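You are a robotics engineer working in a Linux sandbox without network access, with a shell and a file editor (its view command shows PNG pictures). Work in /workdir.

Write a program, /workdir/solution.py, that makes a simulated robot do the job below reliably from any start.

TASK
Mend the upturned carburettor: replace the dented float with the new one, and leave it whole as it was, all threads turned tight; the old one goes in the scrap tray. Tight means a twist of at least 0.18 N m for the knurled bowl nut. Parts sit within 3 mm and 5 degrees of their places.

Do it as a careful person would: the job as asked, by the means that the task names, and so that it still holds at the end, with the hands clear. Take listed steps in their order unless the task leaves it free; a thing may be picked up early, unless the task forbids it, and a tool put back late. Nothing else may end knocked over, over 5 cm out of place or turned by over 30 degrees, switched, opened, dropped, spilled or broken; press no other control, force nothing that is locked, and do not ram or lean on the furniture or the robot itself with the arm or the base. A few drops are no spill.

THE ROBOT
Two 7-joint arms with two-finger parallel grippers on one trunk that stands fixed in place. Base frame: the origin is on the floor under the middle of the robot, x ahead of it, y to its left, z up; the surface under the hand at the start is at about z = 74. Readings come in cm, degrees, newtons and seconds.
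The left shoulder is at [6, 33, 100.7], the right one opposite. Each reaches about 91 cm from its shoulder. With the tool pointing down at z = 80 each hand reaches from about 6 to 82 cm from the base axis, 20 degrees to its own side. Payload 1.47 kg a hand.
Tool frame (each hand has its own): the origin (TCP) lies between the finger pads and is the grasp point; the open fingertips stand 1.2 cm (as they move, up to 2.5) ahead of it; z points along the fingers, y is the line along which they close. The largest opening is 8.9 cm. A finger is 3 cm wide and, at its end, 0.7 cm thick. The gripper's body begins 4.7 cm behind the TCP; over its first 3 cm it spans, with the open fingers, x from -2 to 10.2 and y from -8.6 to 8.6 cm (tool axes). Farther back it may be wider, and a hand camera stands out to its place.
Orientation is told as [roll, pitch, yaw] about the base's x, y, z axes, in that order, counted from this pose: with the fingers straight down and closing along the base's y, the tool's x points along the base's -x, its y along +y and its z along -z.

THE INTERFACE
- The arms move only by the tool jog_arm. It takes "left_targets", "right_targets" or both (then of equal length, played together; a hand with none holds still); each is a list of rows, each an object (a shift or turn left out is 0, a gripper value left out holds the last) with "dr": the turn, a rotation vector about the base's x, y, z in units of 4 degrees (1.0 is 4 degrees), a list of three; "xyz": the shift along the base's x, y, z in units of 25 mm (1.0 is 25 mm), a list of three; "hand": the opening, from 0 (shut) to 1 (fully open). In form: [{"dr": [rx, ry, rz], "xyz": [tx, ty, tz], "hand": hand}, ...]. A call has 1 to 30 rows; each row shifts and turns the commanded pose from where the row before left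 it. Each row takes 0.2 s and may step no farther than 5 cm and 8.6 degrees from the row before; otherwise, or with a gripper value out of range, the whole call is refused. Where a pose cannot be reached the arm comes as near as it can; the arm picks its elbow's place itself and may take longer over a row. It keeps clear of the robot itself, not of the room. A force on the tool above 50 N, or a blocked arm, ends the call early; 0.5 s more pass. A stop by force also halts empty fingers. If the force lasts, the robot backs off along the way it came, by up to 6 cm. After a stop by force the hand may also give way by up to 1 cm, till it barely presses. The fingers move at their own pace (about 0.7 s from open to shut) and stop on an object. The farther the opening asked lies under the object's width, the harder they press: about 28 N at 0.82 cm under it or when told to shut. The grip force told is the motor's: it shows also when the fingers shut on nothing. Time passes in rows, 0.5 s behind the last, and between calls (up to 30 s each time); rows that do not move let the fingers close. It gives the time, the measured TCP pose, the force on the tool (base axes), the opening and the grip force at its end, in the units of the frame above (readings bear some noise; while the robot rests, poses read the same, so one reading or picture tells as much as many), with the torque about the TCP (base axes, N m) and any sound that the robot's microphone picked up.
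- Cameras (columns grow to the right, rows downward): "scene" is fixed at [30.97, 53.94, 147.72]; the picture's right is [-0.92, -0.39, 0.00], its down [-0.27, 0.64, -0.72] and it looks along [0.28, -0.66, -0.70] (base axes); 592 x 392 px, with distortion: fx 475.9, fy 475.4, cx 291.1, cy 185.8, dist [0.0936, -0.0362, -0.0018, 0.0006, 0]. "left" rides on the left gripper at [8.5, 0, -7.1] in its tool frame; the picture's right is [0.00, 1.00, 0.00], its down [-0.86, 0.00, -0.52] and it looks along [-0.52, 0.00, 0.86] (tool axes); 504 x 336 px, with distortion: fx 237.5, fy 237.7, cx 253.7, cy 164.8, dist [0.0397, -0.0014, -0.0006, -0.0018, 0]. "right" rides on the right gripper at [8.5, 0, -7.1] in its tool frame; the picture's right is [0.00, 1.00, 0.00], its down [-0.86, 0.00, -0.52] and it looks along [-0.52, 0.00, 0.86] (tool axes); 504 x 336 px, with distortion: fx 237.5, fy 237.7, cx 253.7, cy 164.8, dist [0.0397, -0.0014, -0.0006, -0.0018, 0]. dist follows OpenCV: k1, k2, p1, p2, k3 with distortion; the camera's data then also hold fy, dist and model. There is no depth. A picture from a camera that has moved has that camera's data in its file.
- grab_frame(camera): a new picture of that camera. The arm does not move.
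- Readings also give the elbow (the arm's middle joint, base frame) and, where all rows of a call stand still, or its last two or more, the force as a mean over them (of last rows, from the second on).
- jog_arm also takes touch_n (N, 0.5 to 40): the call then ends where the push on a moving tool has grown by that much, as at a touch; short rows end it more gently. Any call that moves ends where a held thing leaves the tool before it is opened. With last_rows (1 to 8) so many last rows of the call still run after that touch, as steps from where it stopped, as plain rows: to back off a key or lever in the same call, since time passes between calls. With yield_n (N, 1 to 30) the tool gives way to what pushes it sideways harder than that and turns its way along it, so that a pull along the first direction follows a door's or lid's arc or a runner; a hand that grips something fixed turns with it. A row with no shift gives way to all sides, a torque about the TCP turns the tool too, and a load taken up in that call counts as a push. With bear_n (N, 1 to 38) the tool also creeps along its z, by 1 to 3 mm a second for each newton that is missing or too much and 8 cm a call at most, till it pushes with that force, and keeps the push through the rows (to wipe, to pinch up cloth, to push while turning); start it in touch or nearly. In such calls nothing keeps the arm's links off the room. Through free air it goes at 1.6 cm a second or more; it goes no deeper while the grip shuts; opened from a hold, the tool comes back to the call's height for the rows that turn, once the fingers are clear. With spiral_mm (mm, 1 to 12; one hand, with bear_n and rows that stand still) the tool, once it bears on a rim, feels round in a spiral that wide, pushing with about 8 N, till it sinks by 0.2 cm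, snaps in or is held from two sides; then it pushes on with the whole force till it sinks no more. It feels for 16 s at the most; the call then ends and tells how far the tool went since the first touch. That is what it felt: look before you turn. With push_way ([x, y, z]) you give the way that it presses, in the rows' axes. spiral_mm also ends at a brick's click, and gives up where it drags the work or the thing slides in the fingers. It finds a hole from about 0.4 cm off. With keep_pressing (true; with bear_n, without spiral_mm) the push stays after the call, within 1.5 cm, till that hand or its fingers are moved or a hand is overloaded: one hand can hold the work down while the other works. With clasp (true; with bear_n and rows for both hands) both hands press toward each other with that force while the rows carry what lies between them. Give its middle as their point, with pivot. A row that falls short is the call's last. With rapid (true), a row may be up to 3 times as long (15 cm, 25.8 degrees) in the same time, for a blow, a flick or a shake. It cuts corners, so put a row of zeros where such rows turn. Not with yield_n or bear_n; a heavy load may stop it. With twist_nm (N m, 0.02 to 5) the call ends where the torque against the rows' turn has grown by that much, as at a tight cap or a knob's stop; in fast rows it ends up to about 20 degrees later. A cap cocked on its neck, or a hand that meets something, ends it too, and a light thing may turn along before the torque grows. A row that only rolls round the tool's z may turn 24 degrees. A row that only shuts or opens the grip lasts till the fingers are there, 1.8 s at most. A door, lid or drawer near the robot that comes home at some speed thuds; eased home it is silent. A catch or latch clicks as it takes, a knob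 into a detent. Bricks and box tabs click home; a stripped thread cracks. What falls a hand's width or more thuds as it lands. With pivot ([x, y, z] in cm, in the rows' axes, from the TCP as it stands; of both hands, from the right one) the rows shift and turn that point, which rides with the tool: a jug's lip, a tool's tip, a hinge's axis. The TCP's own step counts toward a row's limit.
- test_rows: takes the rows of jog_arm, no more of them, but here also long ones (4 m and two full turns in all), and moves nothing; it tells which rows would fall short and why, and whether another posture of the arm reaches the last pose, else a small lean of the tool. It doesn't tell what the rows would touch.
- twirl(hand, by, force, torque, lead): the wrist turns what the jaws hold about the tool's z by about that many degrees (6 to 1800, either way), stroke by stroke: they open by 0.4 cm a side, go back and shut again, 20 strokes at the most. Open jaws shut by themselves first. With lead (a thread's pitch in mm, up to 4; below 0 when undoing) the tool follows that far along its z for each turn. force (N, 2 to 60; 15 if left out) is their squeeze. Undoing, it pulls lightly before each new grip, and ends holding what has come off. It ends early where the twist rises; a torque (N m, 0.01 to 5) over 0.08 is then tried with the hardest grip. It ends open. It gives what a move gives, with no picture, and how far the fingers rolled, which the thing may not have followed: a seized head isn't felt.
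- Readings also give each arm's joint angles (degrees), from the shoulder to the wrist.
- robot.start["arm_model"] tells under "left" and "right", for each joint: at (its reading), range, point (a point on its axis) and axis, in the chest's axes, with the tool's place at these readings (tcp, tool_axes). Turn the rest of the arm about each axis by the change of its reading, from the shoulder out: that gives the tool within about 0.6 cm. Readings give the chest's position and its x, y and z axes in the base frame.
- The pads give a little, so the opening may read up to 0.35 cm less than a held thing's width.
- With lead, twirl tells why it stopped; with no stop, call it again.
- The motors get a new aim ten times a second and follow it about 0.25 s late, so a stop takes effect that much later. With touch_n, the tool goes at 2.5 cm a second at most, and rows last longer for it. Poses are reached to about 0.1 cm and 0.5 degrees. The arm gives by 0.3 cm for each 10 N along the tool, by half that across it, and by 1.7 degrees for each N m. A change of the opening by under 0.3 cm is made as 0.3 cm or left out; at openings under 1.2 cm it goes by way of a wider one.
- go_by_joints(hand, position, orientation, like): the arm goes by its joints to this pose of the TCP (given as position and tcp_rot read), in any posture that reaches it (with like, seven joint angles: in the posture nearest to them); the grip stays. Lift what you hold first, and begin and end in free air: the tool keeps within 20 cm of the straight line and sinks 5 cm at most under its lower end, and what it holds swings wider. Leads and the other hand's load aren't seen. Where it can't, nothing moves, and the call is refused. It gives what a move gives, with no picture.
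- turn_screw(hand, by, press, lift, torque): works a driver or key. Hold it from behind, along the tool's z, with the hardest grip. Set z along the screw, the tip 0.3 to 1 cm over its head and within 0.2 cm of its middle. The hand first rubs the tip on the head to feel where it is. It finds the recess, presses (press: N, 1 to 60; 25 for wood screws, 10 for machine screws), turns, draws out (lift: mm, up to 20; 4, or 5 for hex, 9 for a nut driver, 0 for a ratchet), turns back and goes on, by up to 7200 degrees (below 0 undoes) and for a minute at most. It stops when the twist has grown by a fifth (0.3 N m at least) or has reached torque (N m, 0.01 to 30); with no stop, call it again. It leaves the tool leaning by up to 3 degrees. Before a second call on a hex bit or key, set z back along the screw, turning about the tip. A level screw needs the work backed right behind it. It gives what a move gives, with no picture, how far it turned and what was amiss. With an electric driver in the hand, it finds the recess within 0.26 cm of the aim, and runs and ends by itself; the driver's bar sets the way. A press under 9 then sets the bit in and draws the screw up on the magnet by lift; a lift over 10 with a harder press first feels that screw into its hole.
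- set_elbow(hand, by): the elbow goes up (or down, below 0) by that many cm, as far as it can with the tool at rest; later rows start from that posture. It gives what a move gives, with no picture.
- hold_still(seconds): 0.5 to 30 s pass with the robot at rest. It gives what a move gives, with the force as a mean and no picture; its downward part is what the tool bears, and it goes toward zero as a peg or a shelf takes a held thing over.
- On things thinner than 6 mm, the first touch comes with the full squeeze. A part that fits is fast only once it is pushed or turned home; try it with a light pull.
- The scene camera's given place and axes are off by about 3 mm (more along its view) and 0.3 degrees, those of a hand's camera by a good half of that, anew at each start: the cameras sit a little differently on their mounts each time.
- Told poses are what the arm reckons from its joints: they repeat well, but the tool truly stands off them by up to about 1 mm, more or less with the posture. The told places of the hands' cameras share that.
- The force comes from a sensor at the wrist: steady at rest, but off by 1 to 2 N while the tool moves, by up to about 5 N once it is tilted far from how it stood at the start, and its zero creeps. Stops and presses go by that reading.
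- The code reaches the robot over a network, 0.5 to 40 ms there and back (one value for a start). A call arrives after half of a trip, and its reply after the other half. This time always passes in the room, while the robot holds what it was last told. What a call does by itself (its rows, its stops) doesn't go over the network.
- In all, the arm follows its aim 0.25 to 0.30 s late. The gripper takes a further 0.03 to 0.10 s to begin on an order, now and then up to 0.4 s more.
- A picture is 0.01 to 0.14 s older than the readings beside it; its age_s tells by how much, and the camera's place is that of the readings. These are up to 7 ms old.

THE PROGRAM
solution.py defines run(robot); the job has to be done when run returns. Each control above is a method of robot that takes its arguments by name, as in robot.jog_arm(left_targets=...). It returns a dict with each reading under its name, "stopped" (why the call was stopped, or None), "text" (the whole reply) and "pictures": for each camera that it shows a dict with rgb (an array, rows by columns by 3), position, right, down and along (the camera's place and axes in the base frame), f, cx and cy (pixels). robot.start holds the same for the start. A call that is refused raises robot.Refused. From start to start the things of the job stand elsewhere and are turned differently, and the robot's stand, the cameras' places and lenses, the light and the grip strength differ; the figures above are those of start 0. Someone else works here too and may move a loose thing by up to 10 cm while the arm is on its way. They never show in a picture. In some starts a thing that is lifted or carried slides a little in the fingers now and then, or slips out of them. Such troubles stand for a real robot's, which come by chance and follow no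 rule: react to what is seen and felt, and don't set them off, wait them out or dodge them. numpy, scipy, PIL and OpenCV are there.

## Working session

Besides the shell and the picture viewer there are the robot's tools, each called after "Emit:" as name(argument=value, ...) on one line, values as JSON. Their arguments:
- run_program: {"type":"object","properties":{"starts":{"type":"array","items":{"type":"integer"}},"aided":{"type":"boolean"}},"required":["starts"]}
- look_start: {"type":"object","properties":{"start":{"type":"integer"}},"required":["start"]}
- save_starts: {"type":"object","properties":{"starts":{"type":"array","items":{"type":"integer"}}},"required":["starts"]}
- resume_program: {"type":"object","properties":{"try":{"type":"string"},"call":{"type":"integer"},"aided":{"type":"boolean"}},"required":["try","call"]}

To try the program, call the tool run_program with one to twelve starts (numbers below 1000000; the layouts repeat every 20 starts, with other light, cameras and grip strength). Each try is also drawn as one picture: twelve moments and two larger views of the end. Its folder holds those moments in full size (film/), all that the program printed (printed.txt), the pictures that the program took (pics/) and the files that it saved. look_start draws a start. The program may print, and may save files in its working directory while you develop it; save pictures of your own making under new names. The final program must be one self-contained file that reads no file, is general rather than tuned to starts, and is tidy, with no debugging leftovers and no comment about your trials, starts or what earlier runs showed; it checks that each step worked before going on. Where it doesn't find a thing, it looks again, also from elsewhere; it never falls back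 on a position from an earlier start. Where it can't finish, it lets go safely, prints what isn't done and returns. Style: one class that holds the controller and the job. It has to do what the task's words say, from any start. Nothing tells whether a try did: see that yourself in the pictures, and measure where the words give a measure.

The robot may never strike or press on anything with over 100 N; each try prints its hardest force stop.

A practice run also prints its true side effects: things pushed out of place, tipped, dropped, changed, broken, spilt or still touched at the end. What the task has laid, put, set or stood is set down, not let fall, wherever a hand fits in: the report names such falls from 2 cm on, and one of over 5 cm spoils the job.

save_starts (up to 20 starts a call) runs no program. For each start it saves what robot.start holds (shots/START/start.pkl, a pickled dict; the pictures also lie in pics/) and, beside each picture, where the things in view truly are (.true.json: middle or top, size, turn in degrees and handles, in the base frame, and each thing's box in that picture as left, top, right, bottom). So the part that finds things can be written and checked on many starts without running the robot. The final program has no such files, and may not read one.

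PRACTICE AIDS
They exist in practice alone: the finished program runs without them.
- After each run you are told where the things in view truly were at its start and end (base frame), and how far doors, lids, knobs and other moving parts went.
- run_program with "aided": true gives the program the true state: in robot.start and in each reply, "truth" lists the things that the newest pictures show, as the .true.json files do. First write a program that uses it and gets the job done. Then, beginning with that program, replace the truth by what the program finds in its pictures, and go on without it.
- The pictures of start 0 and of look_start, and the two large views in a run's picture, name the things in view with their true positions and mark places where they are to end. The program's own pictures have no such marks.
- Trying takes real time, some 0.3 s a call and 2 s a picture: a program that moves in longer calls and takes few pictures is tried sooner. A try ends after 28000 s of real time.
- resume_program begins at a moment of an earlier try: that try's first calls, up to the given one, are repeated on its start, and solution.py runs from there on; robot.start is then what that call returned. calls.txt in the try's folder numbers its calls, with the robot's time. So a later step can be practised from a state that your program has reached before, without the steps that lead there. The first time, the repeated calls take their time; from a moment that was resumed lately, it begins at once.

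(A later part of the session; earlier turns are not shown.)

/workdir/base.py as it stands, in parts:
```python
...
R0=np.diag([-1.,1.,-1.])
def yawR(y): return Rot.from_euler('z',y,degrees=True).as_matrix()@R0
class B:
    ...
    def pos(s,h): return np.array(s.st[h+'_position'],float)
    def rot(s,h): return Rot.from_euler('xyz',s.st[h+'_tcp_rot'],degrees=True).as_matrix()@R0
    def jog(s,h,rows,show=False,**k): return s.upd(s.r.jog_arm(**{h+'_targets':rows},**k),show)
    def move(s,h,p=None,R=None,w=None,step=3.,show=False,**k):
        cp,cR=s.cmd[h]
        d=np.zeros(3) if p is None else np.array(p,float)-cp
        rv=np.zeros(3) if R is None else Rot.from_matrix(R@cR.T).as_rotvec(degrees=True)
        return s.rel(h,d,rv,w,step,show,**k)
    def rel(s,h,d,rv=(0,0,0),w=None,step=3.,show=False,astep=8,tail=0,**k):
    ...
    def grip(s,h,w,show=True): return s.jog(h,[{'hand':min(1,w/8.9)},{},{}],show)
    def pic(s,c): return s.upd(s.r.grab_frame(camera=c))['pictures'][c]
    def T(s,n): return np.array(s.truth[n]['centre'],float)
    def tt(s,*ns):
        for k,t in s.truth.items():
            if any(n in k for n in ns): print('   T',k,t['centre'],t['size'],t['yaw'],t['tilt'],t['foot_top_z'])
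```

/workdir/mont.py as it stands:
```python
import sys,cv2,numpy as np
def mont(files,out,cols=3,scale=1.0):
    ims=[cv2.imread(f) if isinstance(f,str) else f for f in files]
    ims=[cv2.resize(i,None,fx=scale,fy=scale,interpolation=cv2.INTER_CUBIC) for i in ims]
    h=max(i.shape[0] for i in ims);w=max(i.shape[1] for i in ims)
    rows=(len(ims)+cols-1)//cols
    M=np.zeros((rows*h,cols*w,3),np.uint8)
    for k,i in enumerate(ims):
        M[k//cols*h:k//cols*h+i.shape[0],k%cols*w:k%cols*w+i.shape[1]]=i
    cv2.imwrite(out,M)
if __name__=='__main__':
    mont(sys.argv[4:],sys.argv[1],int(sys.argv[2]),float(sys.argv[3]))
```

```bash
cd /workdir; grep -v -e left_ -e chest runs/006_start0/printed.txt | head -75 | cut -c1-400
```

```text
>> time: 434.0 | position: [41.9, -15.19, 76.71] | tcp_rot: [-0.1, -0.1, -60.0] | wrist_force: [-0.3, 0.0, -0.2] | mean force: [-0.32, 0.02, -0.06] | moment: [-0.04, -0.07, 0.01] | width: 5.37 | finger_force: 16.9
touch 440.8 [57.01 -4.97 87.79] [0.1, -0.1, -60.0] [-0.4, -0.6, -0.3] [-0.03, -0.05, 0.01] 5.32 16.0 stopped in row 7 (right hand): the force on the tool changed by as much as was asked; the commanded pose now lies on the row's line, as far along as the tool got []
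time: 444.1
right_position: [56.99, -5.06, 86.71]
right_tcp_rot: [0.0, -0.1, -60.0]
right_wrist_force: [-0.3, -0.2, 0.4]
right_mean force: [-0.92, -0.96, 2.44]
right_moment: [-0.01, -0.08, 0.02]
right_width: 5.32
right_finger_force: 16.0
right_joint angles: [8.4, 29.0, 24.3, 97.5, -14.0, 56.5, -82.3]
right_elbow: [23.91, -28.21, 124.01]
right joints allow a turn about the tool's z of: [300.0, -110.0]
the right tool went since the first touch: [-0.1, -0.09, -1.1]
stopped in row 3 (right hand): it sank and bears again, or is held from two sides; the commanded pose is now the measured one
   T upturned carburettor [57.1, -5.1, 82.2] [12.5, 10.5, 12.8] -113.0 0 [75.8, 88.6]
   T float bowl [57.0, -5.1, 85.8] [5.4, 5.4, 3.6] -115.0 0 [84.0, 87.6]
>> time: 452.3 | position: [50.1, -22.08, 78.6] | tcp_rot: [0.0, -0.1, -60.0] | wrist_force: [-0.3, 0.1, 0.1] | mean force: [-0.33, 0.05, 0.04] | moment: [-0.02, -0.07, 0.01] | width: 2.53 | finger_force: 16.6
touch 459.1 [57.03 -5.12 91.25] [-0.1, -0.1, -59.9] [-1.2, -0.7, -0.3] [-0.04, -0.03, 0.02] 2.53 17.0 stopped in row 8 (right hand): the force on the tool changed by as much as was asked; the commanded pose now lies on the row's line, as far along as the tool got []
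stroke 462.6 [57.04 -5.03 91.16] [0.1, -0.3, 59.9] [-1.2, 2.4, 2.0] [-0.05, 0.01, 0.05] 2.53 16.3  []
grip 468.5 [57.01 -5.08 91.15] [0.1, -0.2, -60.1] [-0.3, -0.1, -0.4] [-0.03, -0.03, 0.01] 2.53 16.7  []
stroke 471.9 [57.04 -5.01 91.07] [0.1, -0.2, 60.1] [-0.8, 0.6, 2.2] [0.0, 0.0, 0.05] 2.53 16.0  []
grip 477.8 [57.02 -5.07 91.08] [-0.2, -0.3, -60.1] [-0.2, 0.0, -0.3] [-0.02, -0.01, 0.01] 2.53 17.0  []
stroke 480.8 [57.05 -5.01 90.98] [0.1, -0.3, 59.9] [-1.9, 1.2, 3.5] [0.0, 0.03, 0.03] 2.53 16.9  []
grip 487.1 [57.11 -5.24 90.81] [0.1, -0.3, -60.0] [-0.1, 0.0, -0.1] [-0.01, -0.04, 0.01] 2.53 16.6  []
stroke 490.5 [57.12 -4.9  90.71] [0.1, -0.6, 59.8] [2.4, 4.1, 0.5] [-0.02, -0.16, 0.04] 2.53 16.4  []
grip 496.6 [57.15 -5.3  90.59] [0.2, 0.1, -59.9] [5.0, 2.8, -0.1] [-0.03, 0.0, 0.02] 2.53 16.6  []
stroke 500.0 [57.12 -4.87 90.47] [-0.2, -0.8, 60.4] [5.6, 7.7, 1.8] [0.1, 0.01, 0.02] 2.53 16.7  []
grip 506.6 [57.19 -5.46 90.22] [0.3, -0.3, -59.9] [7.7, 4.1, 0.1] [-0.02, -0.11, 0.0] 2.49 16.8  []
stroke 511.2 [57.06 -5.09 90.29] [-0.1, -1.0, 60.2] [5.6, 8.6, 2.3] [0.16, -0.15, 0.04] 2.49 16.7  []
grip 518.0 [57.19 -5.5  90.1 ] [0.4, 0.1, -59.7] [5.9, 3.6, 1.7] [0.02, -0.09, -0.03] 2.55 16.7  []
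stroke 519.4 [56.83 -5.53 90.09] [-0.1, 0.0, -112.6] [-0.9, 0.4, 2.2] [0.01, -0.04, 0.04] 2.53 16.7 stopped in row 5 (right hand): the torque grew by the amount asked; the commanded pose is now the measured one []
   T upturned carburettor [57.0, -5.2, 82.2] [12.5, 10.5, 12.8] -113.0 0 [75.8, 88.6]
   T knurled bowl nut [57.1, -5.2, 88.5] [2.6, 2.6, 1.4] 57.0 0 [87.8, 89.2]
>> time: 523.6 | position: [57.01, -5.12, 90.12] | tcp_rot: [0.0, 0.0, -60.2] | wrist_force: [-2.1, -1.4, 0.7] | mean force: [-1.57, -1.02, 0.59] | moment: [-0.06, 0.04, 0.02] | width: 2.55 | finger_force: 27.7
grip 523.6 [57.01 -5.12 90.12] [0.0, 0.0, -60.2] [-2.1, -1.4, 0.7] [-0.06, 0.04, 0.02] 2.55 27.7  []
t 524.8 [57.01 -5.12 90.12] [0.0, -0.1, -64.0] [-3.1, -1.8, 0.7] [-0.02, -0.04, 0.04] 2.55 27.5  []
t 525.9 [57.01 -5.12 90.12] [0.0, -0.1, -68.3] [-3.3, -1.8, 0.6] [0.02, -0.06, 0.04] 2.55 28.2  []
t 527.1 [57.01 -5.12 90.12] [0.0, -0.1, -72.0] [-3.3, -1.9, 0.7] [0.0, -0.08, 0.03] 2.55 27.9  []
t 528.2 [57.01 -5.12 90.12] [-0.1, -0.1, -76.2] [-3.1, -2.2, 0.6] [-0.01, -0.07, 0.03] 2.55 27.6  []
   T upturned carburettor [57.1, -5.2, 82.2] [12.5, 10.5, 12.8] -113.0 0 [75.8, 88.6]
   T knurled bowl nut [57.1, -5.2, 88.5] [2.6, 2.6, 1.4] 41.0 0 [87.8, 89.2]
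t 529.4 [57.01 -5.11 90.12] [-0.1, -0.1, -80.1] [-3.3, -1.6, 0.5] [-0.01, -0.04, 0.03] 2.55 27.6  []
t 530.5 [57.01 -5.11 90.12] [-0.1, -0.1, -84.0] [-3.1, -1.6, 0.3] [-0.02, -0.02, 0.04] 2.55 28.2  []
t 531.7 [57.01 -5.11 90.11] [0.0, -0.1, -88.1] [-2.9, -1.9, 0.1] [-0.03, -0.05, 0.03] 2.55 27.8  []
t 532.8 [57.01 -5.11 90.11] [0.1, -0.2, -92.0] [-3.1, -1.5, 0.4] [-0.02, -0.06, 0.04] 2.55 27.6  []
   T upturned carburettor [57.1, -5.2, 82.2] [12.5, 10.5, 12.8] -113.0 0 [75.8, 88.6]
   T knurled bowl nut [57.1, -5.2, 88.5] [2.6, 2.6, 1.4] 25.0 0 [87.8, 89.2]
t 534.0 [57.01 -5.11 90.11] [0.0, 0.0, -96.1] [-3.3, -1.8, 0.2] [-0.03, -0.06, 0.04] 2.55 27.7  []
t 535.2 [57.01 -5.11 90.11] [0.1, -0.1, -100.0] [-3.2, -2.1, 0.2] [-0.05, -0.1, 0.03] 2.55 27.4  []
t 536.3 [57.01 -5.11 90.11] [0.1, 0.0, -104.2] [-3.3, -1.7, 0.5] [-0.03, -0.04, 0.02] 2.55 28.3  []
t 537.5 [57.01 -5.1  90.11] [0.1, -0.1, -107.9] [-3.4, -1.8, 0.4] [-0.02, -0.1, 0.04] 2.55 27.9  []
   T upturned carburettor [57.1, -5.2, 82.2] [12.5, 10.5, 12.8] -113.0 0 [75.8, 88.6]
   T knurled bowl nut [57.1, -5.2, 88.5] [2.6, 2.6, 1.4] 9.0 0 [87.8, 89.2]
t 538.6 [57.01 -5.1  90.1 ] [0.1, 0.0, -112.2] [-3.3, -1.8, 0.3] [-0.03, -0.07, 0.04] 2.55 27.7  []
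t 539.8 [57.01 -5.1  90.1 ] [0.1, -0.1, -115.9] [-3.0, -1.6, 0.7] [-0.06, -0.06, 0.03] 2.55 28.4  []
t 541.0 [57.01 -5.1  90.1 ] [0.1, -0.2, -119.9] [-3.0, -1.9, 0.6] [-0.03, -0.06, 0.04] 2.55 28.0  []
t 542.1 [57.01 -5.09 90.1 ] [0.1, -0.2, -124.0] [-3.3, -1.6, 0.7] [-0.06, -0.07, 0.05] 2.55 27.5  []
   T upturned carburettor [57.1, -5.2, 82.2] [12.5, 10.5, 12.8] -113.0 0 [75.8, 88.6]
   T knurled bowl nut [57.1, -5.2, 88.5] [2.6, 2.6, 1.4] -8.0 0 [87.8, 89.2]
t 543.3 [57.01 -5.09 90.1 ] [0.1, -0.2, -128.2] [-3.0, -1.6, 0.7] [-0.06, -0.02, 0.05] 2.55 27.8  []
t 544.4 [57.01 -5.09 90.1 ] [0.1, -0.1, -132.1] [-2.4, -1.3, 0.9] [-0.08, 0.15, 0.05] 2.55 28.2  []
t 545.6 [57.02 -5.09 90.1 ] [0.0, -0.2, -136.2] [-3.3, -1.4, 1.0] [-0.04, -0.04, 0.04] 2.55 27.9  []
t 546.7 [57.02 -5.09 90.1 ] [0.0, -0.2, -140.1] [-3.1, -1.5, 0.9] [-0.09, -0.06, 0.05] 2.55 27.7  []
   T upturned carburettor [57.1, -5.2, 82.2] [12.5, 10.5, 12.8] -113.0 0 [75.8, 88.6]
   T knurled bowl nut [57.1, -5.2, 88.5] [2.6, 2.6, 1.4] -24.0 0 [87.8, 89.2]
t 547.9 [57.02 -5.08 90.1 ] [0.0, -0.2, -144.3] [-3.0, -2.0, 0.7] [-0.03, -0.03, 0.03] 2.55 27.7  []
t 549.1 [57.02 -5.08 90.1 ] [0.0, -0.2, -148.0] [-3.3, -1.6, 1.0] [-0.02, -0.02, 0.04] 2.55 27.5  []
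t 550.2 [57.02 -5.08 90.1 ] [0.0, -0.2, -152.1] [-3.1, -1.4, 0.9] [-0.04, 0.0, 0.05] 2.55 28.1  []
t 551.4 [57.02 -5.08 90.1 ] [0.0, -0.1, -156.1] [-2.7, -1.7, 0.9] [-0.06, 0.03, 0.04] 2.55 27.6  []
   T upturned carburettor [57.1, -5.2, 82.2] [12.5, 10.5, 12.8] -113.0 0 [75.8, 88.6]
   T knurled bowl nut [57.1, -5.2, 88.5] [2.6, 2.6, 1.4] -40.0 0 [87.8, 89.2]
u 552.5 [57.03 -5.08 90.1 ] [0.0, -0.2, -152.2] [-3.4, -1.4, 0.7] [-0.03, -0.03, 0.0] 2.55 28.2  []
u 553.7 [57.03 -5.08 90.1 ] [0.0, -0.1, -148.4] [-3.1, -1.1, 0.9] [-0.08, 0.03, 0.0] 2.55 27.3  []
u 554.9 [57.03 -5.08 90.1 ] [0.0, -0.2, -144.5] [-3.2, -2.0, 0.8] [-0.02, -0.04, 0.0] 2.55 27.5  []
```

```bash
cd /workdir; cat > f1.py <<'E'
import pickle,numpy as np,cv2
from mont import mont
from base import *
ims=[]
for s in range(20):
    st=pickle.load(open(f'shots/{s}/start.pkl','rb'))
    o=[]
    for h in ('left','right'):
        p=st['pictures'][h];R=Rot.from_euler('xyz',st[h+'_tcp_rot'],degrees=True).as_matrix()@R0
        o+=[np.round(R.T@(p['position']-st[h+'_position']),2),p['f'],p['cx'],p['cy'],st[h+'_joint angles'][6],st[h+'_width']]
        if s<4: ims.append(cv2.resize(p['rgb'][190:336,20:180,::-1],None,fx=2.5,fy=2.5,interpolation=cv2.INTER_CUBIC))
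    print(s,*o)
mont(ims,'v/a.png',4)
E
python3 f1.py
```

```text
0 [ 8.52 -0.01 -7.03] 237.5 253.7 164.8 -141.4 8.89 [ 8.58  0.06 -7.04] 237.5 253.7 164.8 -139.1 8.89
1 [ 8.52 -0.02 -7.02] 237.5 253.7 164.8 -140.9 8.88 [ 8.45 -0.09 -7.03] 237.5 253.7 164.8 -139.0 8.88
2 [ 8.52 -0.06 -7.03] 237.5 253.7 164.8 -138.1 8.88 [ 8.52 -0.08 -7.03] 237.5 253.7 164.8 -139.8 8.88
3 [ 8.48 -0.02 -7.02] 237.5 253.7 164.8 -144.0 8.88 [ 8.48 -0.07 -7.03] 237.5 253.7 164.8 -139.6 8.88
4 [ 8.47 -0.02 -7.  ] 237.5 253.7 164.8 -141.0 8.87 [ 8.52 -0.08 -7.  ] 237.5 253.7 164.8 -139.2 8.87
5 [ 8.54 -0.03 -7.  ] 237.5 253.7 164.8 -140.5 8.89 [ 8.63 -0.02 -7.05] 237.5 253.7 164.8 -139.2 8.89
6 [ 8.54  0.01 -7.04] 237.5 253.7 164.8 -151.1 8.88 [ 8.55 -0.05 -7.02] 237.5 253.7 164.8 -138.2 8.88
7 [ 8.54  0.01 -7.04] 237.5 253.7 164.8 -140.7 8.88 [ 8.55  0.06 -7.03] 237.5 253.7 164.8 -138.2 8.88
8 [ 8.5   0.04 -6.99] 237.5 253.7 164.8 -153.1 8.89 [ 8.42  0.07 -7.01] 237.5 253.7 164.8 -144.9 8.89
9 [ 8.5   0.02 -7.03] 237.5 253.7 164.8 -155.4 8.9 [ 8.42  0.06 -7.02] 237.5 253.7 164.8 -139.7 8.9
10 [ 8.51 -0.02 -7.02] 237.5 253.7 164.8 -138.5 8.89 [ 8.58 -0.05 -7.03] 237.5 253.7 164.8 -139.6 8.89
11 [ 8.56 -0.03 -6.99] 237.5 253.7 164.8 -144.5 8.89 [ 8.59  0.02 -7.  ] 237.5 253.7 164.8 -139.4 8.89
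12 [ 8.54 -0.01 -7.02] 237.5 253.7 164.8 -133.1 8.87 [ 8.58 -0.01 -7.03] 237.5 253.7 164.8 -139.4 8.87
13 [ 8.48 -0.05 -7.  ] 237.5 253.7 164.8 -140.7 8.89 [ 8.47 -0.13 -7.  ] 237.5 253.7 164.8 -139.6 8.89
14 [ 8.45 -0.   -7.02] 237.5 253.7 164.8 -153.3 8.88 [ 8.41 -0.02 -7.03] 237.5 253.7 164.8 -139.4 8.88
15 [ 8.51  0.04 -7.02] 237.5 253.7 164.8 -139.8 8.89 [ 8.51  0.07 -7.07] 237.5 253.7 164.8 -141.2 8.89
16 [ 8.55 -0.01 -7.03] 237.5 253.7 164.8 -140.8 8.88 [ 8.61 -0.02 -7.02] 237.5 253.7 164.8 -138.7 8.88
17 [ 8.46  0.   -7.04] 237.5 253.7 164.8 -138.0 8.89 [ 8.46 -0.02 -7.02] 237.5 253.7 164.8 -140.1 8.89
18 [ 8.48  0.03 -7.01] 237.5 253.7 164.8 -139.8 8.88 [ 8.4   0.02 -7.05] 237.5 253.7 164.8 -138.9 8.88
19 [ 8.57 -0.01 -7.03] 237.5 253.7 164.8 -141.1 8.89 [ 8.57 -0.03 -7.  ] 237.5 253.7 164.8 -139.1 8.89
```

View /workdir/v/a.png

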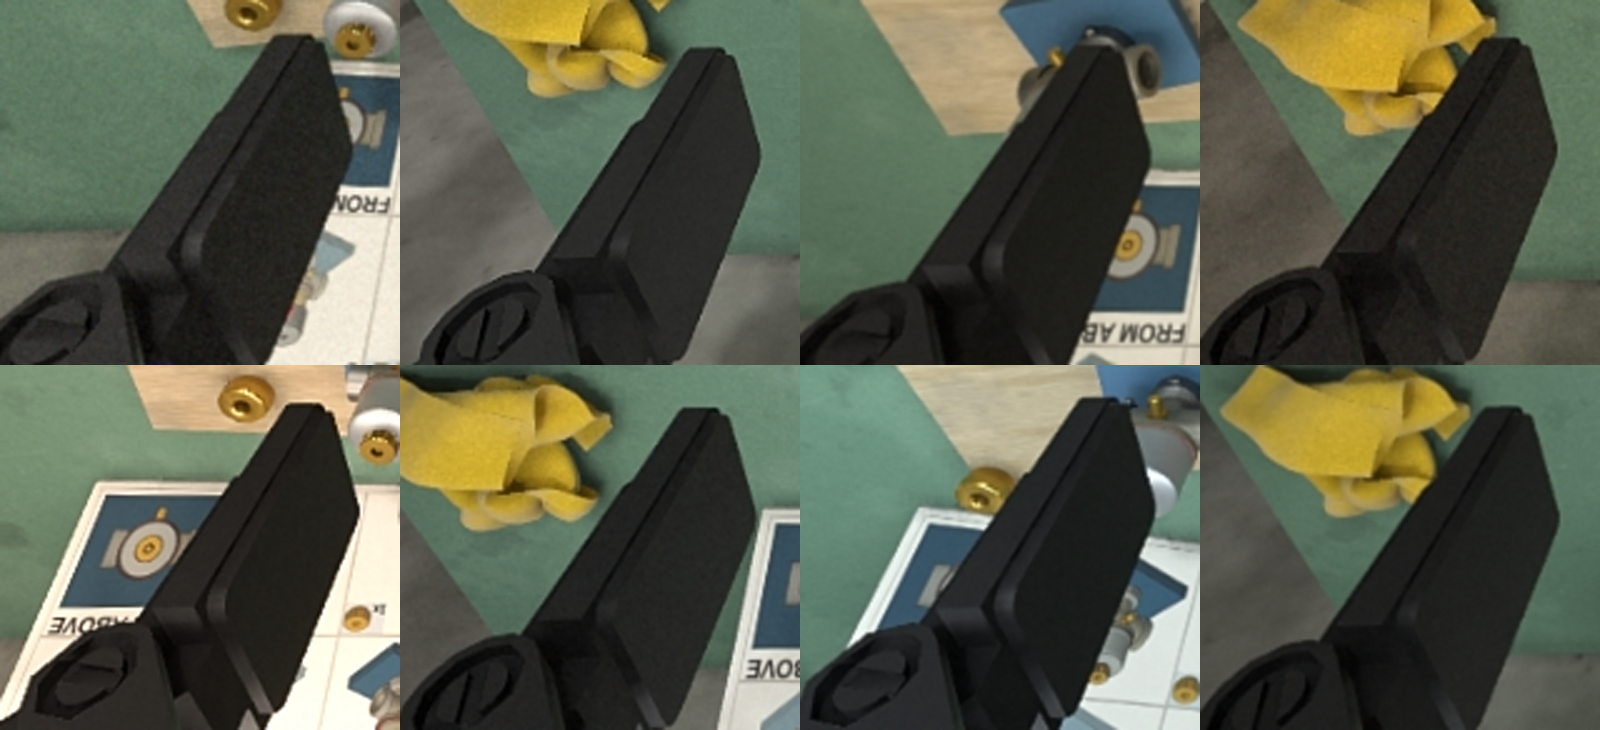

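Emit:
save_starts(starts=[20,21,22,23,24,25,26,27,28,29,30,31,32,33,34,35,36,37,38,39])

```text
shots/20: start.pkl, pics/000_scene.true.json, pics/000_right.true.json, pics/000_left.true.json
shots/21: start.pkl, pics/000_scene.true.json, pics/000_right.true.json, pics/000_left.true.json
shots/22: start.pkl, pics/000_scene.true.json, pics/000_right.true.json, pics/000_left.true.json
shots/23: start.pkl, pics/000_scene.true.json, pics/000_right.true.json, pics/000_left.true.json
shots/24: start.pkl, pics/000_scene.true.json, pics/000_right.true.json, pics/000_left.true.json
shots/25: start.pkl, pics/000_scene.true.json, pics/000_right.true.json, pics/000_left.true.json
shots/26: start.pkl, pics/000_scene.true.json, pics/000_right.true.json, pics/000_left.true.json
shots/27: start.pkl, pics/000_scene.true.json, pics/000_right.true.json, pics/000_left.true.json
shots/28: start.pkl, pics/000_scene.true.json, pics/000_right.true.json, pics/000_left.true.json
shots/29: start.pkl, pics/000_scene.true.json, pics/000_right.true.json, pics/000_left.true.json
shots/30: start.pkl, pics/000_scene.true.json, pics/000_right.true.json, pics/000_left.true.json
shots/31: start.pkl, pics/000_scene.true.json, pics/000_right.true.json, pics/000_left.true.json
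shots/32: start.pkl, pics/000_scene.true.json, pics/000_right.true.json, pics/000_left.true.json
shots/33: start.pkl, pics/000_scene.true.json, pics/000_right.true.json, pics/000_left.true.json
shots/34: start.pkl, pics/000_scene.true.json, pics/000_right.true.json, pics/000_left.true.json
shots/35: start.pkl, pics/000_scene.true.json, pics/000_right.true.json, pics/000_left.true.json
shots/36: start.pkl, pics/000_scene.true.json, pics/000_right.true.json, pics/000_left.true.json
shots/37: start.pkl, pics/000_scene.true.json, pics/000_right.true.json, pics/000_left.true.json
shots/38: start.pkl, pics/000_scene.true.json, pics/000_right.true.json, pics/000_left.true.json
shots/39: start.pkl, pics/000_scene.true.json, pics/000_right.true.json, pics/000_left.true.json
```

```bash
cd /workdir; cat > f2.py <<'E'
import json
from base import *
for n,p,r in [(0,[38.92,-24.9,108.61],[.1,0,.1]),(3,[54.04,-5.06,100.37],[0,.1,0]),(6,[57.01,-5.18,92.31],[.1,.1,0]),(8,[57.0,-5.02,92.27],[0,-.1,-60.2]),(11,[57.14,-5.25,92.45],[-.4,-.6,60.2]),(15,[57.05,-5.13,92.27],[-.3,.1,-.1]),(17,[57.06,-5.14,92.27],[-.2,.1,0]),(20,[57.06,-5.14,92.27],[-.2,.1,0]),(32,[57.07,-5.01,90.47],[-.1,.1,0]),(35,[56.91,-5.06,90.7],[-.2,-.5,39.9])]:
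    c=json.load(open(f'runs/002_start0/pics/{n:03d}_right.json'))
    R=Rot.from_euler('xyz',r,degrees=True).as_matrix()@R0
    print(n,np.round(R.T@(np.array(c['position'])-p),3),np.round(R.T@c['along'],4),np.round(R.T@c['right'],4))
E
python3 f2.py
cat > f3.py <<'E'
import pickle,numpy as np,cv2
from scipy.ndimage import map_coordinates,gaussian_filter
from scipy.optimize import least_squares
from base import *
K=np.array([[237.5,0,253.7],[0,237.7,164.8],[0,0,1]]);D=np.array([0.0397,-0.0014,-0.0006,-0.0018,0])
ms=[]
for s in range(40):
    st=pickle.load(open(f'shots/{s}/start.pkl','rb'))
    for h in ('left','right'):
        p=st['pictures'][h]; assert np.allclose(p['dist'],D) and p['f']==237.5,(s,p['dist'])
        ms.append(p['rgb'].max(2)<55)
m=np.mean(ms,0)
big=cv2.resize(m,None,fx=4,fy=4)
cs,_=cv2.findContours((big>.5).astype(np.uint8),cv2.RETR_EXTERNAL,cv2.CHAIN_APPROX_NONE)
for c in cs:
    if len(c)>500: print(((cv2.approxPolyDP(c,3,True)[:,0]+.5)/4-.5).round(1).tolist())
E
python3 f3.py
```

```text
0 [ 8.58   0.057 -7.04 ] [-5.143e-01  4.000e-04  8.576e-01] [1.2e-03 1.0e+00 2.0e-04]
3 [ 8.582  0.05  -7.025] [-5.154e-01 -2.000e-04  8.570e-01] [8.e-04 1.e+00 8.e-04]
6 [ 8.582  0.042 -6.985] [-0.5148 -0.0009  0.8573] [3.0e-04 1.0e+00 1.1e-03]
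8 [ 8.555 -0.049 -7.025] [-0.5162 -0.0025  0.8565] [-2.0e-04  1.0e+00  2.7e-03]
11 [ 8.492  0.116 -7.01 ] [-0.5146  0.0017  0.8574] [ 1.0e-04  1.0e+00 -1.9e-03]
15 [ 8.572  0.028 -7.025] [-0.5153  0.0011  0.8571] [ 2.e-04  1.e+00 -9.e-04]
17 [ 8.582  0.055 -7.025] [-5.152e-01 -7.000e-04  8.571e-01] [-5.e-04  1.e+00  6.e-04]
20 [ 8.582  0.055 -7.025] [-5.153e-01 -7.000e-04  8.571e-01] [-5.e-04  1.e+00  6.e-04]
32 [ 8.582  0.028 -7.025] [-5.154e-01  2.000e-04  8.569e-01] [ 4.e-04  1.e+00 -0.e+00]
35 [ 8.518  0.097 -7.045] [-0.5147  0.0012  0.8574] [ 1.0000e-03  1.0001e+00 -9.0000e-04]
[[151.1, 208.6], [149.4, 207.1], [142.1, 205.6], [134.9, 207.4], [118.6, 231.1], [109.9, 240.6], [76.6, 289.9], [65.6, 295.6], [51.1, 300.9], [42.1, 306.9], [32.6, 316.4], [27.6, 326.1], [16.9, 335.4], [121.1, 335.4], [122.9, 333.4], [125.1, 333.9], [127.6, 332.1], [136.1, 321.1], [161.4, 257.6], [163.1, 250.9], [163.1, 246.1], [155.1, 215.6]]
[[353.6, 209.1], [351.1, 214.1], [343.4, 243.4], [342.9, 251.9], [368.9, 320.1], [372.1, 326.1], [378.9, 332.9], [382.4, 331.4], [386.4, 335.4], [486.9, 335.4], [476.6, 326.1], [472.6, 317.9], [463.1, 308.1], [451.1, 299.6], [435.1, 293.9], [427.4, 288.6], [394.9, 239.6], [385.9, 230.1], [371.4, 208.1], [367.4, 205.9], [362.1, 205.4], [357.9, 205.9]]
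```

```bash
cd /workdir; cat > f4.py <<'E'
import pickle,numpy as np,cv2
from scipy.ndimage import map_coordinates,gaussian_filter1d
from scipy.optimize import least_squares
K=np.array([[237.5,0,253.7],[0,237.7,164.8],[0,0,1]]);D=np.array([0.0397,-0.0014,-0.0006,-0.0018,0])
a=np.radians(31);AX=np.array([[0,1,0],[-np.cos(a),0,-np.sin(a)],[-np.sin(a),0,np.cos(a)]]);C=np.array([8.5,0,-7.05])
def proj(P,d=0): return cv2.projectPoints((P-C-d)@AX.T,np.zeros(3),np.zeros(3),K,D)[0][:,0]
def ray(uv): return np.append(cv2.undistortPoints(np.array([[uv]],float),K,D)[0,0],1)@AX
def hit(uv,ax,val): r=ray(uv); return C+r*(val-C[ax])/r[ax]
def seg(p,q,ax,val,m=.12):
    p=np.array(p);q=np.array(q); return np.array([hit(p+(q-p)*m,ax,val),hit(q+(p-q)*m,ax,val)])
S=np.array([seg((155.1,215.6),(163.1,246.1),1,-4.445),seg((161.4,257.6),(136.1,321.1),1,-4.445),seg((134.9,207.4),(118.6,231.1),0,1.35,.2),seg((109.9,240.6),(76.6,289.9),0,1.35),seg((136,206),(148,206),0,1.35,.2)])
S[:,:,1]*=-1
def pts(S):
    t=np.linspace(0,1,10)[:,None]; P=[];T=[]
    for sg in (1,-1):
        for p,q in S*[1,sg,1]: P.append(p+(q-p)*t);T.append(np.tile((q-p)*sg,(10,1)))
    return np.vstack(P),np.vstack(T)
S[2]=S[2][::-1].copy();S[3]=S[3][::-1].copy()
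def fit(g,S):
    P,T=pts(S);x=np.zeros(4)
    for reach in (10,5,4):
        uv=proj(P,x[:3]);t=proj(P+T*.01,x[:3])-uv;t/=np.linalg.norm(t,axis=1)[:,None];n=np.c_[-t[:,1],t[:,0]]
        o=np.arange(-reach,reach+.01,.25);q=uv[:,None]+n[:,None]*o[None,:,None]
        pr=gaussian_filter1d(map_coordinates(g,[q[...,1],q[...,0]],order=1,mode='nearest'),4,axis=1,order=1,mode='nearest')
        k=pr.argmax(1);e=uv+n*o[k][:,None];w=(pr.max(1)>1.0)*1.
        r=least_squares(lambda x:w*(((e-proj(P,x[:3]))*n).sum(1)-x[3]),x,loss='cauchy',f_scale=.4 if reach<10 else 1.5);x=r.x
    return x,e,n,w,r.fun
G=[]
for s in range(40):
    st=pickle.load(open(f'shots/{s}/start.pkl','rb'))
    for h in ('left','right'): G.append(np.minimum(st['pictures'][h]['rgb'].max(2),255).astype(float))
for it in range(3):
    F=[fit(g,S) for g in G];X=np.array([f[0] for f in F]);print(X.mean(0),X.std(0),np.median([np.median(abs(f[4])) for f in F]),min(np.mean((abs(f[4])<.7)&(f[3]>0)) for f in F))
    X-=X.mean(0);S0=S.copy()
    def res(v):
        P,_=pts(v.reshape(S.shape))
        return np.concatenate([f[3]*(((f[1]-proj(P,x[:3]))*f[2]).sum(1)-x[3]) for f,x in zip(F,X)]+[(v-S0.ravel())*3])
    S=least_squares(res,S.ravel(),loss='cauchy',f_scale=.5).x.reshape(S.shape)
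print(S.round(3).tolist());print(np.array([f[0] for f in F])[:6].round(3)); print(abs(X).max(0))
print(np.median([f[4] for f in F],0).reshape(-1,10).round(1))
E
python3 f4.py
```

```text
[ 0.02208829  0.0224493  -0.03337192  0.8253265 ] [0.14646447 0.09821396 0.17306942 0.16433101] 0.15449778630285887 0.57
[ 2.54130956e+05 -1.78682349e+05 -2.53387996e+05 -1.94863967e+00] [2.25820262e+06 1.58865156e+06 2.25164210e+06 3.31545645e+01] 0.0 0.0
[ 33.03970177 -25.99985272 -45.93373184  -4.92901943] [308.82720878 203.41334565 324.54374108  32.19481431] 0.0 0.0
[[[-25.375, 6.629, 1.13], [-29.464, 3.67, 1.263]], [[-1.529, 4.131, 24.0], [38.658, 4.513, 34.392]], [[1.97, 4.175, 19.473], [1.864, 3.632, 23.483]], [[0.303, 5.461, 10.407], [-0.355, 7.331, 21.238]], [[8.628, 7.293, 1.495], [12.917, 20.713, 2.888]]]
[[ 4.4000e-02 -2.0400e-01 -3.7000e-01 -1.9570e+00]
 [-9.5680e+00  6.2130e+00  8.1470e+00 -3.6848e+01]
 [-5.4740e+01 -4.5958e+01 -4.0311e+01 -2.8496e+01]
 [ 5.9800e+00 -2.3600e+00 -6.3260e+00 -5.6600e-01]
 [ 9.8660e+00  4.7460e+00 -9.9320e+00  1.0237e+01]
 [ 6.3800e-01  6.2400e-01 -9.6300e-01 -5.7220e+00]]
[2730.84510813 1803.41142859 2871.1406207   124.84517636]
[[0. 0. 0. 0. 0. 0. 0. 0. 0. 0.]
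 [0. 0. 0. 0. 0. 0. 0. 0. 0. 0.]
 [0. 0. 0. 0. 0. 0. 0. 0. 0. 0.]
 [0. 0. 0. 0. 0. 0. 0. 0. 0. 0.]
 [0. 0. 0. 0. 0. 0. 0. 0. 0. 0.]
 [0. 0. 0. 0. 0. 0. 0. 0. 0. 0.]
 [0. 0. 0. 0. 0. 0. 0. 0. 0. 0.]
 [0. 0. 0. 0. 0. 0. 0. 0. 0. 0.]
 [0. 0. 0. 0. 0. 0. 0. 0. 0. 0.]
 [0. 0. 0. 0. 0. 0. 0. 0. 0. 0.]]
```

```bash
cd /workdir; python3 - <<'E'
s=open('f4.py').read()
a=s.index("    X-=X.mean(0)");b=s.index("print(S.round(3)")
s=s[:a]+'''    X-=X.mean(0);S0=S.copy()
    N=np.cross(S0[:,0]-C,S0[:,1]-C);N/=np.linalg.norm(N,axis=1)[:,None]
    mk=lambda v:S0+v.reshape(5,2,1)*N[:,None]
    def res(v):
        P,_=pts(mk(v))
        return np.concatenate([f[3]*(((f[1]-proj(P,x[:3]))*f[2]).sum(1)-x[3]) for f,x in zip(F,X)])
    S=mk(least_squares(res,np.zeros(10),loss='cauchy',f_scale=.5).x)
'''+s[b:]
open('f4.py','w').write(s)
E
python3 f4.py
```

```text
[ 0.02208829  0.0224493  -0.03337192  0.8253265 ] [0.14646447 0.09821396 0.17306942 0.16433101] 0.15449778630285887 0.57
[-0.00172316  0.02285507  0.00166645  0.00518206] [0.14576745 0.09797495 0.17121044 0.17769569] 0.1420779032297501 0.58
[-0.00164233  0.02290209  0.00019866 -0.01179238] [0.14587475 0.09803468 0.17129449 0.17834882] 0.1349679094791406 0.58
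[[[0.745, 4.411, 1.057], [-0.744, 4.394, 1.036]], [[-1.329, 4.401, 0.174], [-1.344, 4.405, -1.92]], [[1.359, 5.33, 0.022], [1.369, 5.324, 0.855]], [[1.356, 5.422, -2.401], [1.353, 5.419, -0.971]], [[1.384, 5.177, 1.283], [1.384, 4.859, 1.28]]]
[[-0.367  0.024  0.276  0.069]
 [ 0.251  0.11  -0.051  0.107]
 [-0.105  0.109  0.269 -0.006]
 [-0.109  0.053  0.108  0.057]
 [ 0.14   0.15  -0.179  0.016]
 [ 0.031  0.12   0.071  0.075]]
[0.36572436 0.41251843 0.4870005  1.34602475]
[[ 0.1  0.1  0.1  0.1  0.1  0.1  0.   0.   0.   0. ]
 [-0.  -0.   0.   0.   0.  -0.  -0.  -0.  -0.   0. ]
 [-0.  -0.  -0.  -0.  -0.  -0.1 -0.  -0.1 -0.1 -0.1]
 [ 0.1  0.1  0.1  0.1  0.1  0.1  0.1  0.1  0.1  0.1]
 [ 0.   0.   0.   0.   0.   0.   0.  -0.   0.  -0. ]
 [-0.   0.  -0.  -0.   0.  -0.  -0.1 -0.1 -0.  -0. ]
 [-0.  -0.  -0.  -0.  -0.   0.   0.   0.   0.   0.1]
 [-0.  -0.  -0.  -0.  -0.  -0.  -0.  -0.   0.  -0. ]
 [-0.  -0.1  0.  -0.  -0.  -0.   0.   0.   0.   0. ]
 [-0.   0.   0.  -0.  -0.  -0.   0.   0.  -0.  -0.1]]
```

```bash
cd /workdir; cat > e1.py <<'E'
import time
def run(robot):
    b=B(robot);t0=time.time()
    c=b.T('knurled bowl nut')*[1,1,0]
    h='right' if c[1]<0 else 'left'; o_='left' if h=='right' else 'right'; sg=1 if h=='left' else -1
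    def P(t): print(t,round(time.time()-t0),b.st['time'],b.pos(h),b.st[h+'_tcp_rot'],b.st[h+'_wrist_force'],b.st[h+'_moment'][2],b.st[h+'_width'],b.st[h+'_joint angles'][6],(b.st['stopped'] or '')[29:60], [l for l in b.st['text'].split('\n') if 'sound' in l or 'hear' in l])
    az=np.degrees(np.arctan2(c[1]-sg*33,c[0]-6)); mid=az+sg*180
    b.move(o_,[30,-sg*40,108])
    y0=mid-120
    b.rel(h,c+[0,0,97]-b.cmd[h][0],[0,0,y0],w=4)
    b.move(h,c+[0,0,93]); b.move(h,c+[0,0,92],step=.3,tail=2); b.cmd[h]=(b.pos(h),b.rot(h))
    z=90.4
    b.move(h,c+[0,0,z],yawR(y0),step=.3); P('at')
    for k in range(12):
        b.jog(h,[{'hand':1.7/8.9}]); P('grip')
        z+=.125*240/360
        o=b.rel(h,[0,0,.125*240/360+.03],[0,0,240],astep=20,twist_nm=.6 if k==0 else .2); P('stroke')
        o=b.rel(h,[0,0,.9],step=.11,touch_n=3); P(' pull')
        if not o['stopped']: break
        b.jog(h,[{'hand':3.6/8.9}])
        y=Rot.from_matrix(b.cmd[h][1]@R0).as_euler('xyz',degrees=True)[2]; y=(y-mid+180)%360-180+mid
        b.rel(h,c+[0,0,z]-b.cmd[h][0],[0,0,y0-y],astep=8)
    b.rel(h,[0,0,1]); b.pic(h); b.tt('nut','upt')
    y1=mid+120
    b.move(h,c+[0,0,92],yawR(y1));b.move(h,c+[0,0,90],step=.11,touch_n=2);P('touch')
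    for k in range(14):
        o=b.rel(h,[0,0,0],[0,0,-240],astep=15,bear_n=2,twist_nm=.12); P('stroke')
        z=b.pos(h)[2]
        if o['stopped']: break
        b.jog(h,[{'hand':3.6/8.9},{},{}]); b.cmd[h][0][2]=b.pos(h)[2]; b.rel(h,[0,0,0],[0,0,240],astep=23.9); b.move(h,c+[0,0,z+.15]);b.move(h,c+[0,0,z]); b.jog(h,[{'hand':1.7/8.9}]); P('grip')
    b.pic(h); b.tt('nut','upt','bowl')
    b.jog(h,[{'hand':3.6/8.9},{},{}]);P('open'); b.pic(h); b.tt('nut'); b.cmd[h]=(b.pos(h),b.rot(h))
    y=Rot.from_matrix(b.cmd[h][1]@R0).as_euler('xyz',degrees=True)[2]; y=(y-mid+180)%360-180+mid
    b.rel(h,[0,0,0],[0,0,mid+60-y],astep=23); b.move(h,c+[0,0,z],yawR(mid+60)); b.grip(h,0,False);P('grip')
    for i in range(14):
        b.rel(h,[0,0,0],[0,0,-4],tail=2); P('t')
        if i%4==3: b.pic(h); b.tt('nut','upt')
    for i in range(12):
        b.rel(h,[0,0,0],[0,0,6],tail=2); P('u')
        if i%4==3: b.pic(h); b.tt('nut','upt')
E
cat base.py e1.py > solution.py
```

```text
(no output)
```

Emit:
run_program(starts=[4,14], aided=true)

```text
start 4: the program ran to its end; ended at 271 s after 154 calls; force stops 0; side effects: carb nut is still touched; picture: runs/008_start4/film.png
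truly, at the start (base frame, cm): upturned carburettor middle [52.9, -6.5, 82.2], turned -88.0 degrees; new float middle [51.1, -29.6, 76.0], turned 41.0 degrees; float bowl middle [52.9, -6.5, 85.8], turned -88.0 degrees; knurled bowl nut middle [52.9, -6.5, 88.3], turned -88.0 degrees; scrap tray top [53.1, 12.8, 76.2], turned -90.0 degrees; scrap tray middle [53.1, 12.8, 77.1], turned -90.0 degrees; carburettor board middle [53.5, -4.0, 74.9], turned -90.0 degrees
truly, at the end (base frame, cm): upturned carburettor middle [52.9, -6.6, 82.2], turned -88.0 degrees; new float middle [51.0, -29.6, 76.0], turned 41.0 degrees; float bowl middle [52.9, -6.6, 85.8], turned -169.0 degrees; knurled bowl nut middle [52.9, -6.6, 88.3], turned -64.0 degrees; scrap tray top [53.1, 12.7, 76.2], turned -90.0 degrees; carburettor board middle [53.5, -4.1, 74.9], turned -90.0 degrees; scrap tray middle [53.1, 12.7, 77.1], turned -90.0 degrees; carburettor leaflet middle [83.3, 4.7, 87.3], turned -95.0 degrees
28.3  []
t 577 249.4 [52.87 -6.48 90.21] [0.0, 0.0, -122.3] [-0.2, 0.1, 0.1] 0.03 2.55 -24.4  []
   T upturned carburettor [52.9, -6.6, 82.2] [12.5, 10.5, 12.8] -88.0 0 [75.8, 88.6]
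   T knurled bowl nut [52.9, -6.6, 88.3] [2.6, 2.6, 1.4] -113.0 0 [87.6, 89.0]
t 585 250.6 [52.87 -6.48 90.21] [0.0, 0.0, -126.4] [-0.3, 0.4, 0.0] 0.02 2.55 -20.5  []
t 591 251.8 [52.87 -6.48 90.21] [0.0, 0.0, -130.5] [-0.2, 0.2, 0.1] -0.01 2.55 -16.5  []
t 597 253.0 [52.87 -6.47 90.21] [0.0, 0.0, -134.5] [-0.1, -0.1, 0.2] 0.02 2.55 -12.6  []
t 602 254.2 [52.87 -6.47 90.21] [0.0, 0.0, -138.4] [-0.4, 0.3, 0.1] 0.0 2.55 -8.9  []
   T upturned carburettor [52.9, -6.6, 82.2] [12.5, 10.5, 12.8] -88.0 0 [75.8, 88.6]
   T knurled bowl nut [52.9, -6.6, 88.3] [2.6, 2.6, 1.4] -128.0 0 [87.6, 89.0]
t 610 255.4 [52.86 -6.47 90.21] [0.0, 0.0, -142.4] [-0.4, 0.4, -0.1] 0.0 2.55 -5.0  []
t 615 256.5 [52.86 -6.47 90.21] [0.0, 0.0, -146.5] [-0.2, 0.0, 0.0] 0.02 2.55 -1.0  []
u 622 257.7 [52.86 -6.47 90.21] [0.0, 0.0, -140.6] [-0.5, 0.3, 0.0] -0.03 2.55 -6.7  []
u 627 258.9 [52.87 -6.47 90.21] [0.0, 0.0, -134.6] [-0.2, -0.1, 0.1] 0.0 2.55 -12.5  []
u 632 260.1 [52.87 -6.48 90.22] [0.0, 0.0, -128.7] [-0.4, 0.4, 0.2] -0.03 2.55 -18.2  []
u 637 261.2 [52.87 -6.48 90.22] [0.0, 0.0, -122.5] [-0.2, 0.1, 0.0] -0.01 2.55 -24.3  []
   T upturned carburettor [52.9, -6.6, 82.2] [12.5, 10.5, 12.8] -88.0 0 [75.8, 88.6]
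   T knurled bowl nut [52.9, -6.6, 88.3] [2.6, 2.6, 1.4] -112.0 0 [87.6, 89.0]
u 643 262.4 [52.87 -6.48 90.22] [0.0, 0.0, -116.6] [-0.3, 0.2, 0.0] -0.03 2.55 -30.0  []
u 647 263.6 [52.87 -6.48 90.23] [0.0, 0.0, -110.8] [0.0, 0.3, -0.1] -0.02 2.55 -35.6  []
u 652 264.8 [52.87 -6.48 90.23] [0.0, 0.0, -104.7] [-0.3, -0.2, 0.0] -0.02 2.52 -41.4  []
u 656 265.9 [52.87 -6.48 90.23] [0.0, 0.0, -98.4] [-0.2, 0.4, 0.1] -0.01 2.52 -47.5  []
   T upturned carburettor [52.9, -6.6, 82.2] [12.5, 10.5, 12.8] -88.0 0 [75.8, 88.6]
   T knurled bowl nut [52.9, -6.6, 88.3] [2.6, 2.6, 1.4] -88.0 0 [87.6, 89.0]
u 662 267.1 [52.88 -6.48 90.23] [0.0, 0.0, -92.7] [-0.2, 0.2, 0.1] -0.04 2.52 -53.1  []
u 666 268.3 [52.88 -6.48 90.24] [0.0, 0.0, -86.8] [0.0, 0.3, 0.0] -0.02 2.52 -58.8  []
u 670 269.5 [52.88 -6.48 90.24] [0.0, 0.0, -80.4] [-0.2, 0.3, 0.0] -0.03 2.52 -65.0  []
u 675 270.7 [52.88 -6.48 90.24] [0.1, 0.0, -74.5] [-0.5, 0.0, 0.4] 0.0 2.52 -70.7  []
   T upturned carburettor [52.9, -6.6, 82.2] [12.5, 10.5, 12.8] -88.0 0 [75.8, 88.6]
   T knurled bowl nut [52.9, -6.6, 88.3] [2.6, 2.6, 1.4] -64.0 0 [87.6, 89.0]

start 14: the program ran to its end; ended at 273 s after 153 calls; force stops 0; side effects: carb nut is still touched; picture: runs/008_start14/film.png
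truly, at the start (base frame, cm): upturned carburettor middle [66.9, 3.2, 82.2], turned -99.0 degrees; new float middle [66.8, -20.1, 76.1], turned 21.0 degrees; float bowl middle [66.9, 3.2, 85.8], turned -99.0 degrees; knurled bowl nut middle [66.9, 3.2, 88.3], turned -99.0 degrees; scrap tray top [64.6, 22.1, 76.2], turned -90.0 degrees; scrap tray middle [64.6, 22.1, 77.1], turned -90.0 degrees; carburettor board middle [65.1, 5.3, 74.9], turned -90.0 degrees
truly, at the end (base frame, cm): upturned carburettor middle [66.9, 3.2, 82.2], turned -99.0 degrees; new float middle [66.9, -20.2, 76.0], turned 21.0 degrees; float bowl middle [66.9, 3.1, 85.8], turned 172.0 degrees; knurled bowl nut middle [66.9, 3.2, 88.3], turned -91.0 degrees; scrap tray top [64.6, 22.0, 76.2], turned -90.0 degrees; carburettor board middle [65.1, 5.2, 74.9], turned -90.0 degrees; scrap tray middle [64.6, 22.0, 77.1], turned -90.0 degrees; carburettor leaflet middle [94.0, -7.8, 87.3], turned -92.0 degrees
, 0.3, 0.2] 0.02 2.55 32.1  []
t 594 252.6 [66.89  3.2  90.2 ] [-0.1, -0.1, -178.0] [0.0, 0.4, 0.1] 0.04 2.55 28.3  []
   T upturned carburettor [66.9, 3.2, 82.2] [12.5, 10.5, 12.8] -99.0 0 [75.8, 88.6]
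   T knurled bowl nut [66.9, 3.2, 88.3] [2.6, 2.6, 1.4] -139.0 0 [87.6, 89.0]
t 598 253.8 [66.89  3.21 90.2 ] [-0.1, -0.1, 178.2] [0.2, 0.5, 0.1] 0.0 2.55 24.6  []
t 602 254.9 [66.89  3.21 90.2 ] [-0.1, 0.0, 174.1] [-0.1, 0.0, 0.3] 0.03 2.55 20.8  []
t 606 256.1 [66.89  3.21 90.2 ] [-0.1, 0.0, 170.3] [0.2, 0.1, 0.1] 0.02 2.55 17.2  []
t 611 257.2 [66.89  3.22 90.2 ] [-0.1, 0.0, 166.2] [0.1, 0.1, 0.0] 0.04 2.55 13.4  []
   T upturned carburettor [66.9, 3.2, 82.2] [12.5, 10.5, 12.8] -99.0 0 [75.8, 88.6]
   T knurled bowl nut [66.9, 3.2, 88.3] [2.6, 2.6, 1.4] -155.0 0 [87.6, 89.0]
t 616 258.4 [66.89  3.22 90.19] [-0.1, 0.0, 162.2] [0.1, 0.2, 0.4] 0.02 2.55 9.6  []
t 620 259.5 [66.89  3.22 90.19] [-0.1, 0.0, 158.0] [0.0, 0.3, 0.4] 0.02 2.55 5.7  []
u 625 260.7 [66.89  3.22 90.2 ] [-0.1, 0.0, 164.2] [0.2, 0.0, 0.3] 0.04 2.55 11.5  []
u 630 261.8 [66.89  3.21 90.2 ] [0.0, 0.0, 170.2] [0.1, -0.5, 0.0] 0.02 2.55 17.1  []
u 634 262.9 [66.89  3.21 90.2 ] [-0.1, -0.1, 176.1] [0.2, 0.2, 0.0] 0.01 2.55 22.7  []
u 639 264.1 [66.89  3.2  90.2 ] [-0.1, -0.1, -177.8] [0.2, 0.1, 0.3] 0.01 2.55 28.4  []
   T upturned carburettor [66.9, 3.2, 82.2] [12.5, 10.5, 12.8] -99.0 0 [75.8, 88.6]
   T knurled bowl nut [66.9, 3.2, 88.3] [2.6, 2.6, 1.4] -139.0 0 [87.6, 89.0]
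u 645 265.3 [66.89  3.2  90.21] [-0.1, -0.1, -172.2] [-0.2, -0.3, 0.0] 0.01 2.55 33.8  []
u 650 266.4 [66.9   3.2  90.21] [-0.1, -0.1, -166.0] [0.3, -0.2, -0.1] 0.03 2.55 39.6  []
u 654 267.6 [66.9   3.19 90.21] [-0.1, -0.1, -159.8] [0.1, -0.2, 0.0] 0.03 2.55 45.4  []
u 658 268.7 [66.9   3.19 90.22] [-0.1, -0.2, -154.2] [0.0, 0.1, 0.1] 0.03 2.55 50.7  []
   T upturned carburettor [66.9, 3.2, 82.2] [12.5, 10.5, 12.8] -99.0 0 [75.8, 88.6]
   T knurled bowl nut [66.9, 3.2, 88.3] [2.6, 2.6, 1.4] -115.0 0 [87.6, 89.0]
u 664 269.9 [66.91  3.18 90.22] [-0.1, -0.2, -147.9] [0.0, -0.2, 0.1] 0.04 2.55 56.6  []
u 668 271.1 [66.91  3.18 90.22] [-0.1, -0.2, -142.2] [0.3, 0.1, 2.4] 0.0 2.55 62.1  []
u 672 272.2 [66.91  3.18 90.23] [-0.1, -0.2, -135.9] [0.2, -0.1, 2.6] -0.01 2.55 67.9  []
u 676 273.3 [66.92  3.17 90.23] [-0.2, -0.2, -130.1] [0.0, 0.1, 2.7] 0.0 2.55 73.4  []
   T upturned carburettor [66.9, 3.2, 82.2] [12.5, 10.5, 12.8] -99.0 0 [75.8, 88.6]
   T knurled bowl nut [66.9, 3.2, 88.3] [2.6, 2.6, 1.4] -91.0 0 [87.6, 89.0]
```

```bash
cd /workdir; ls runs; cat runs/007_start4/printed.txt | cut -c1-200
```

```text
002_start0
003_start0
004_start0
005_start0
006_start0
008_start14
008_start4cat: runs/007_start4/printed.txt: No such file or directory
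```

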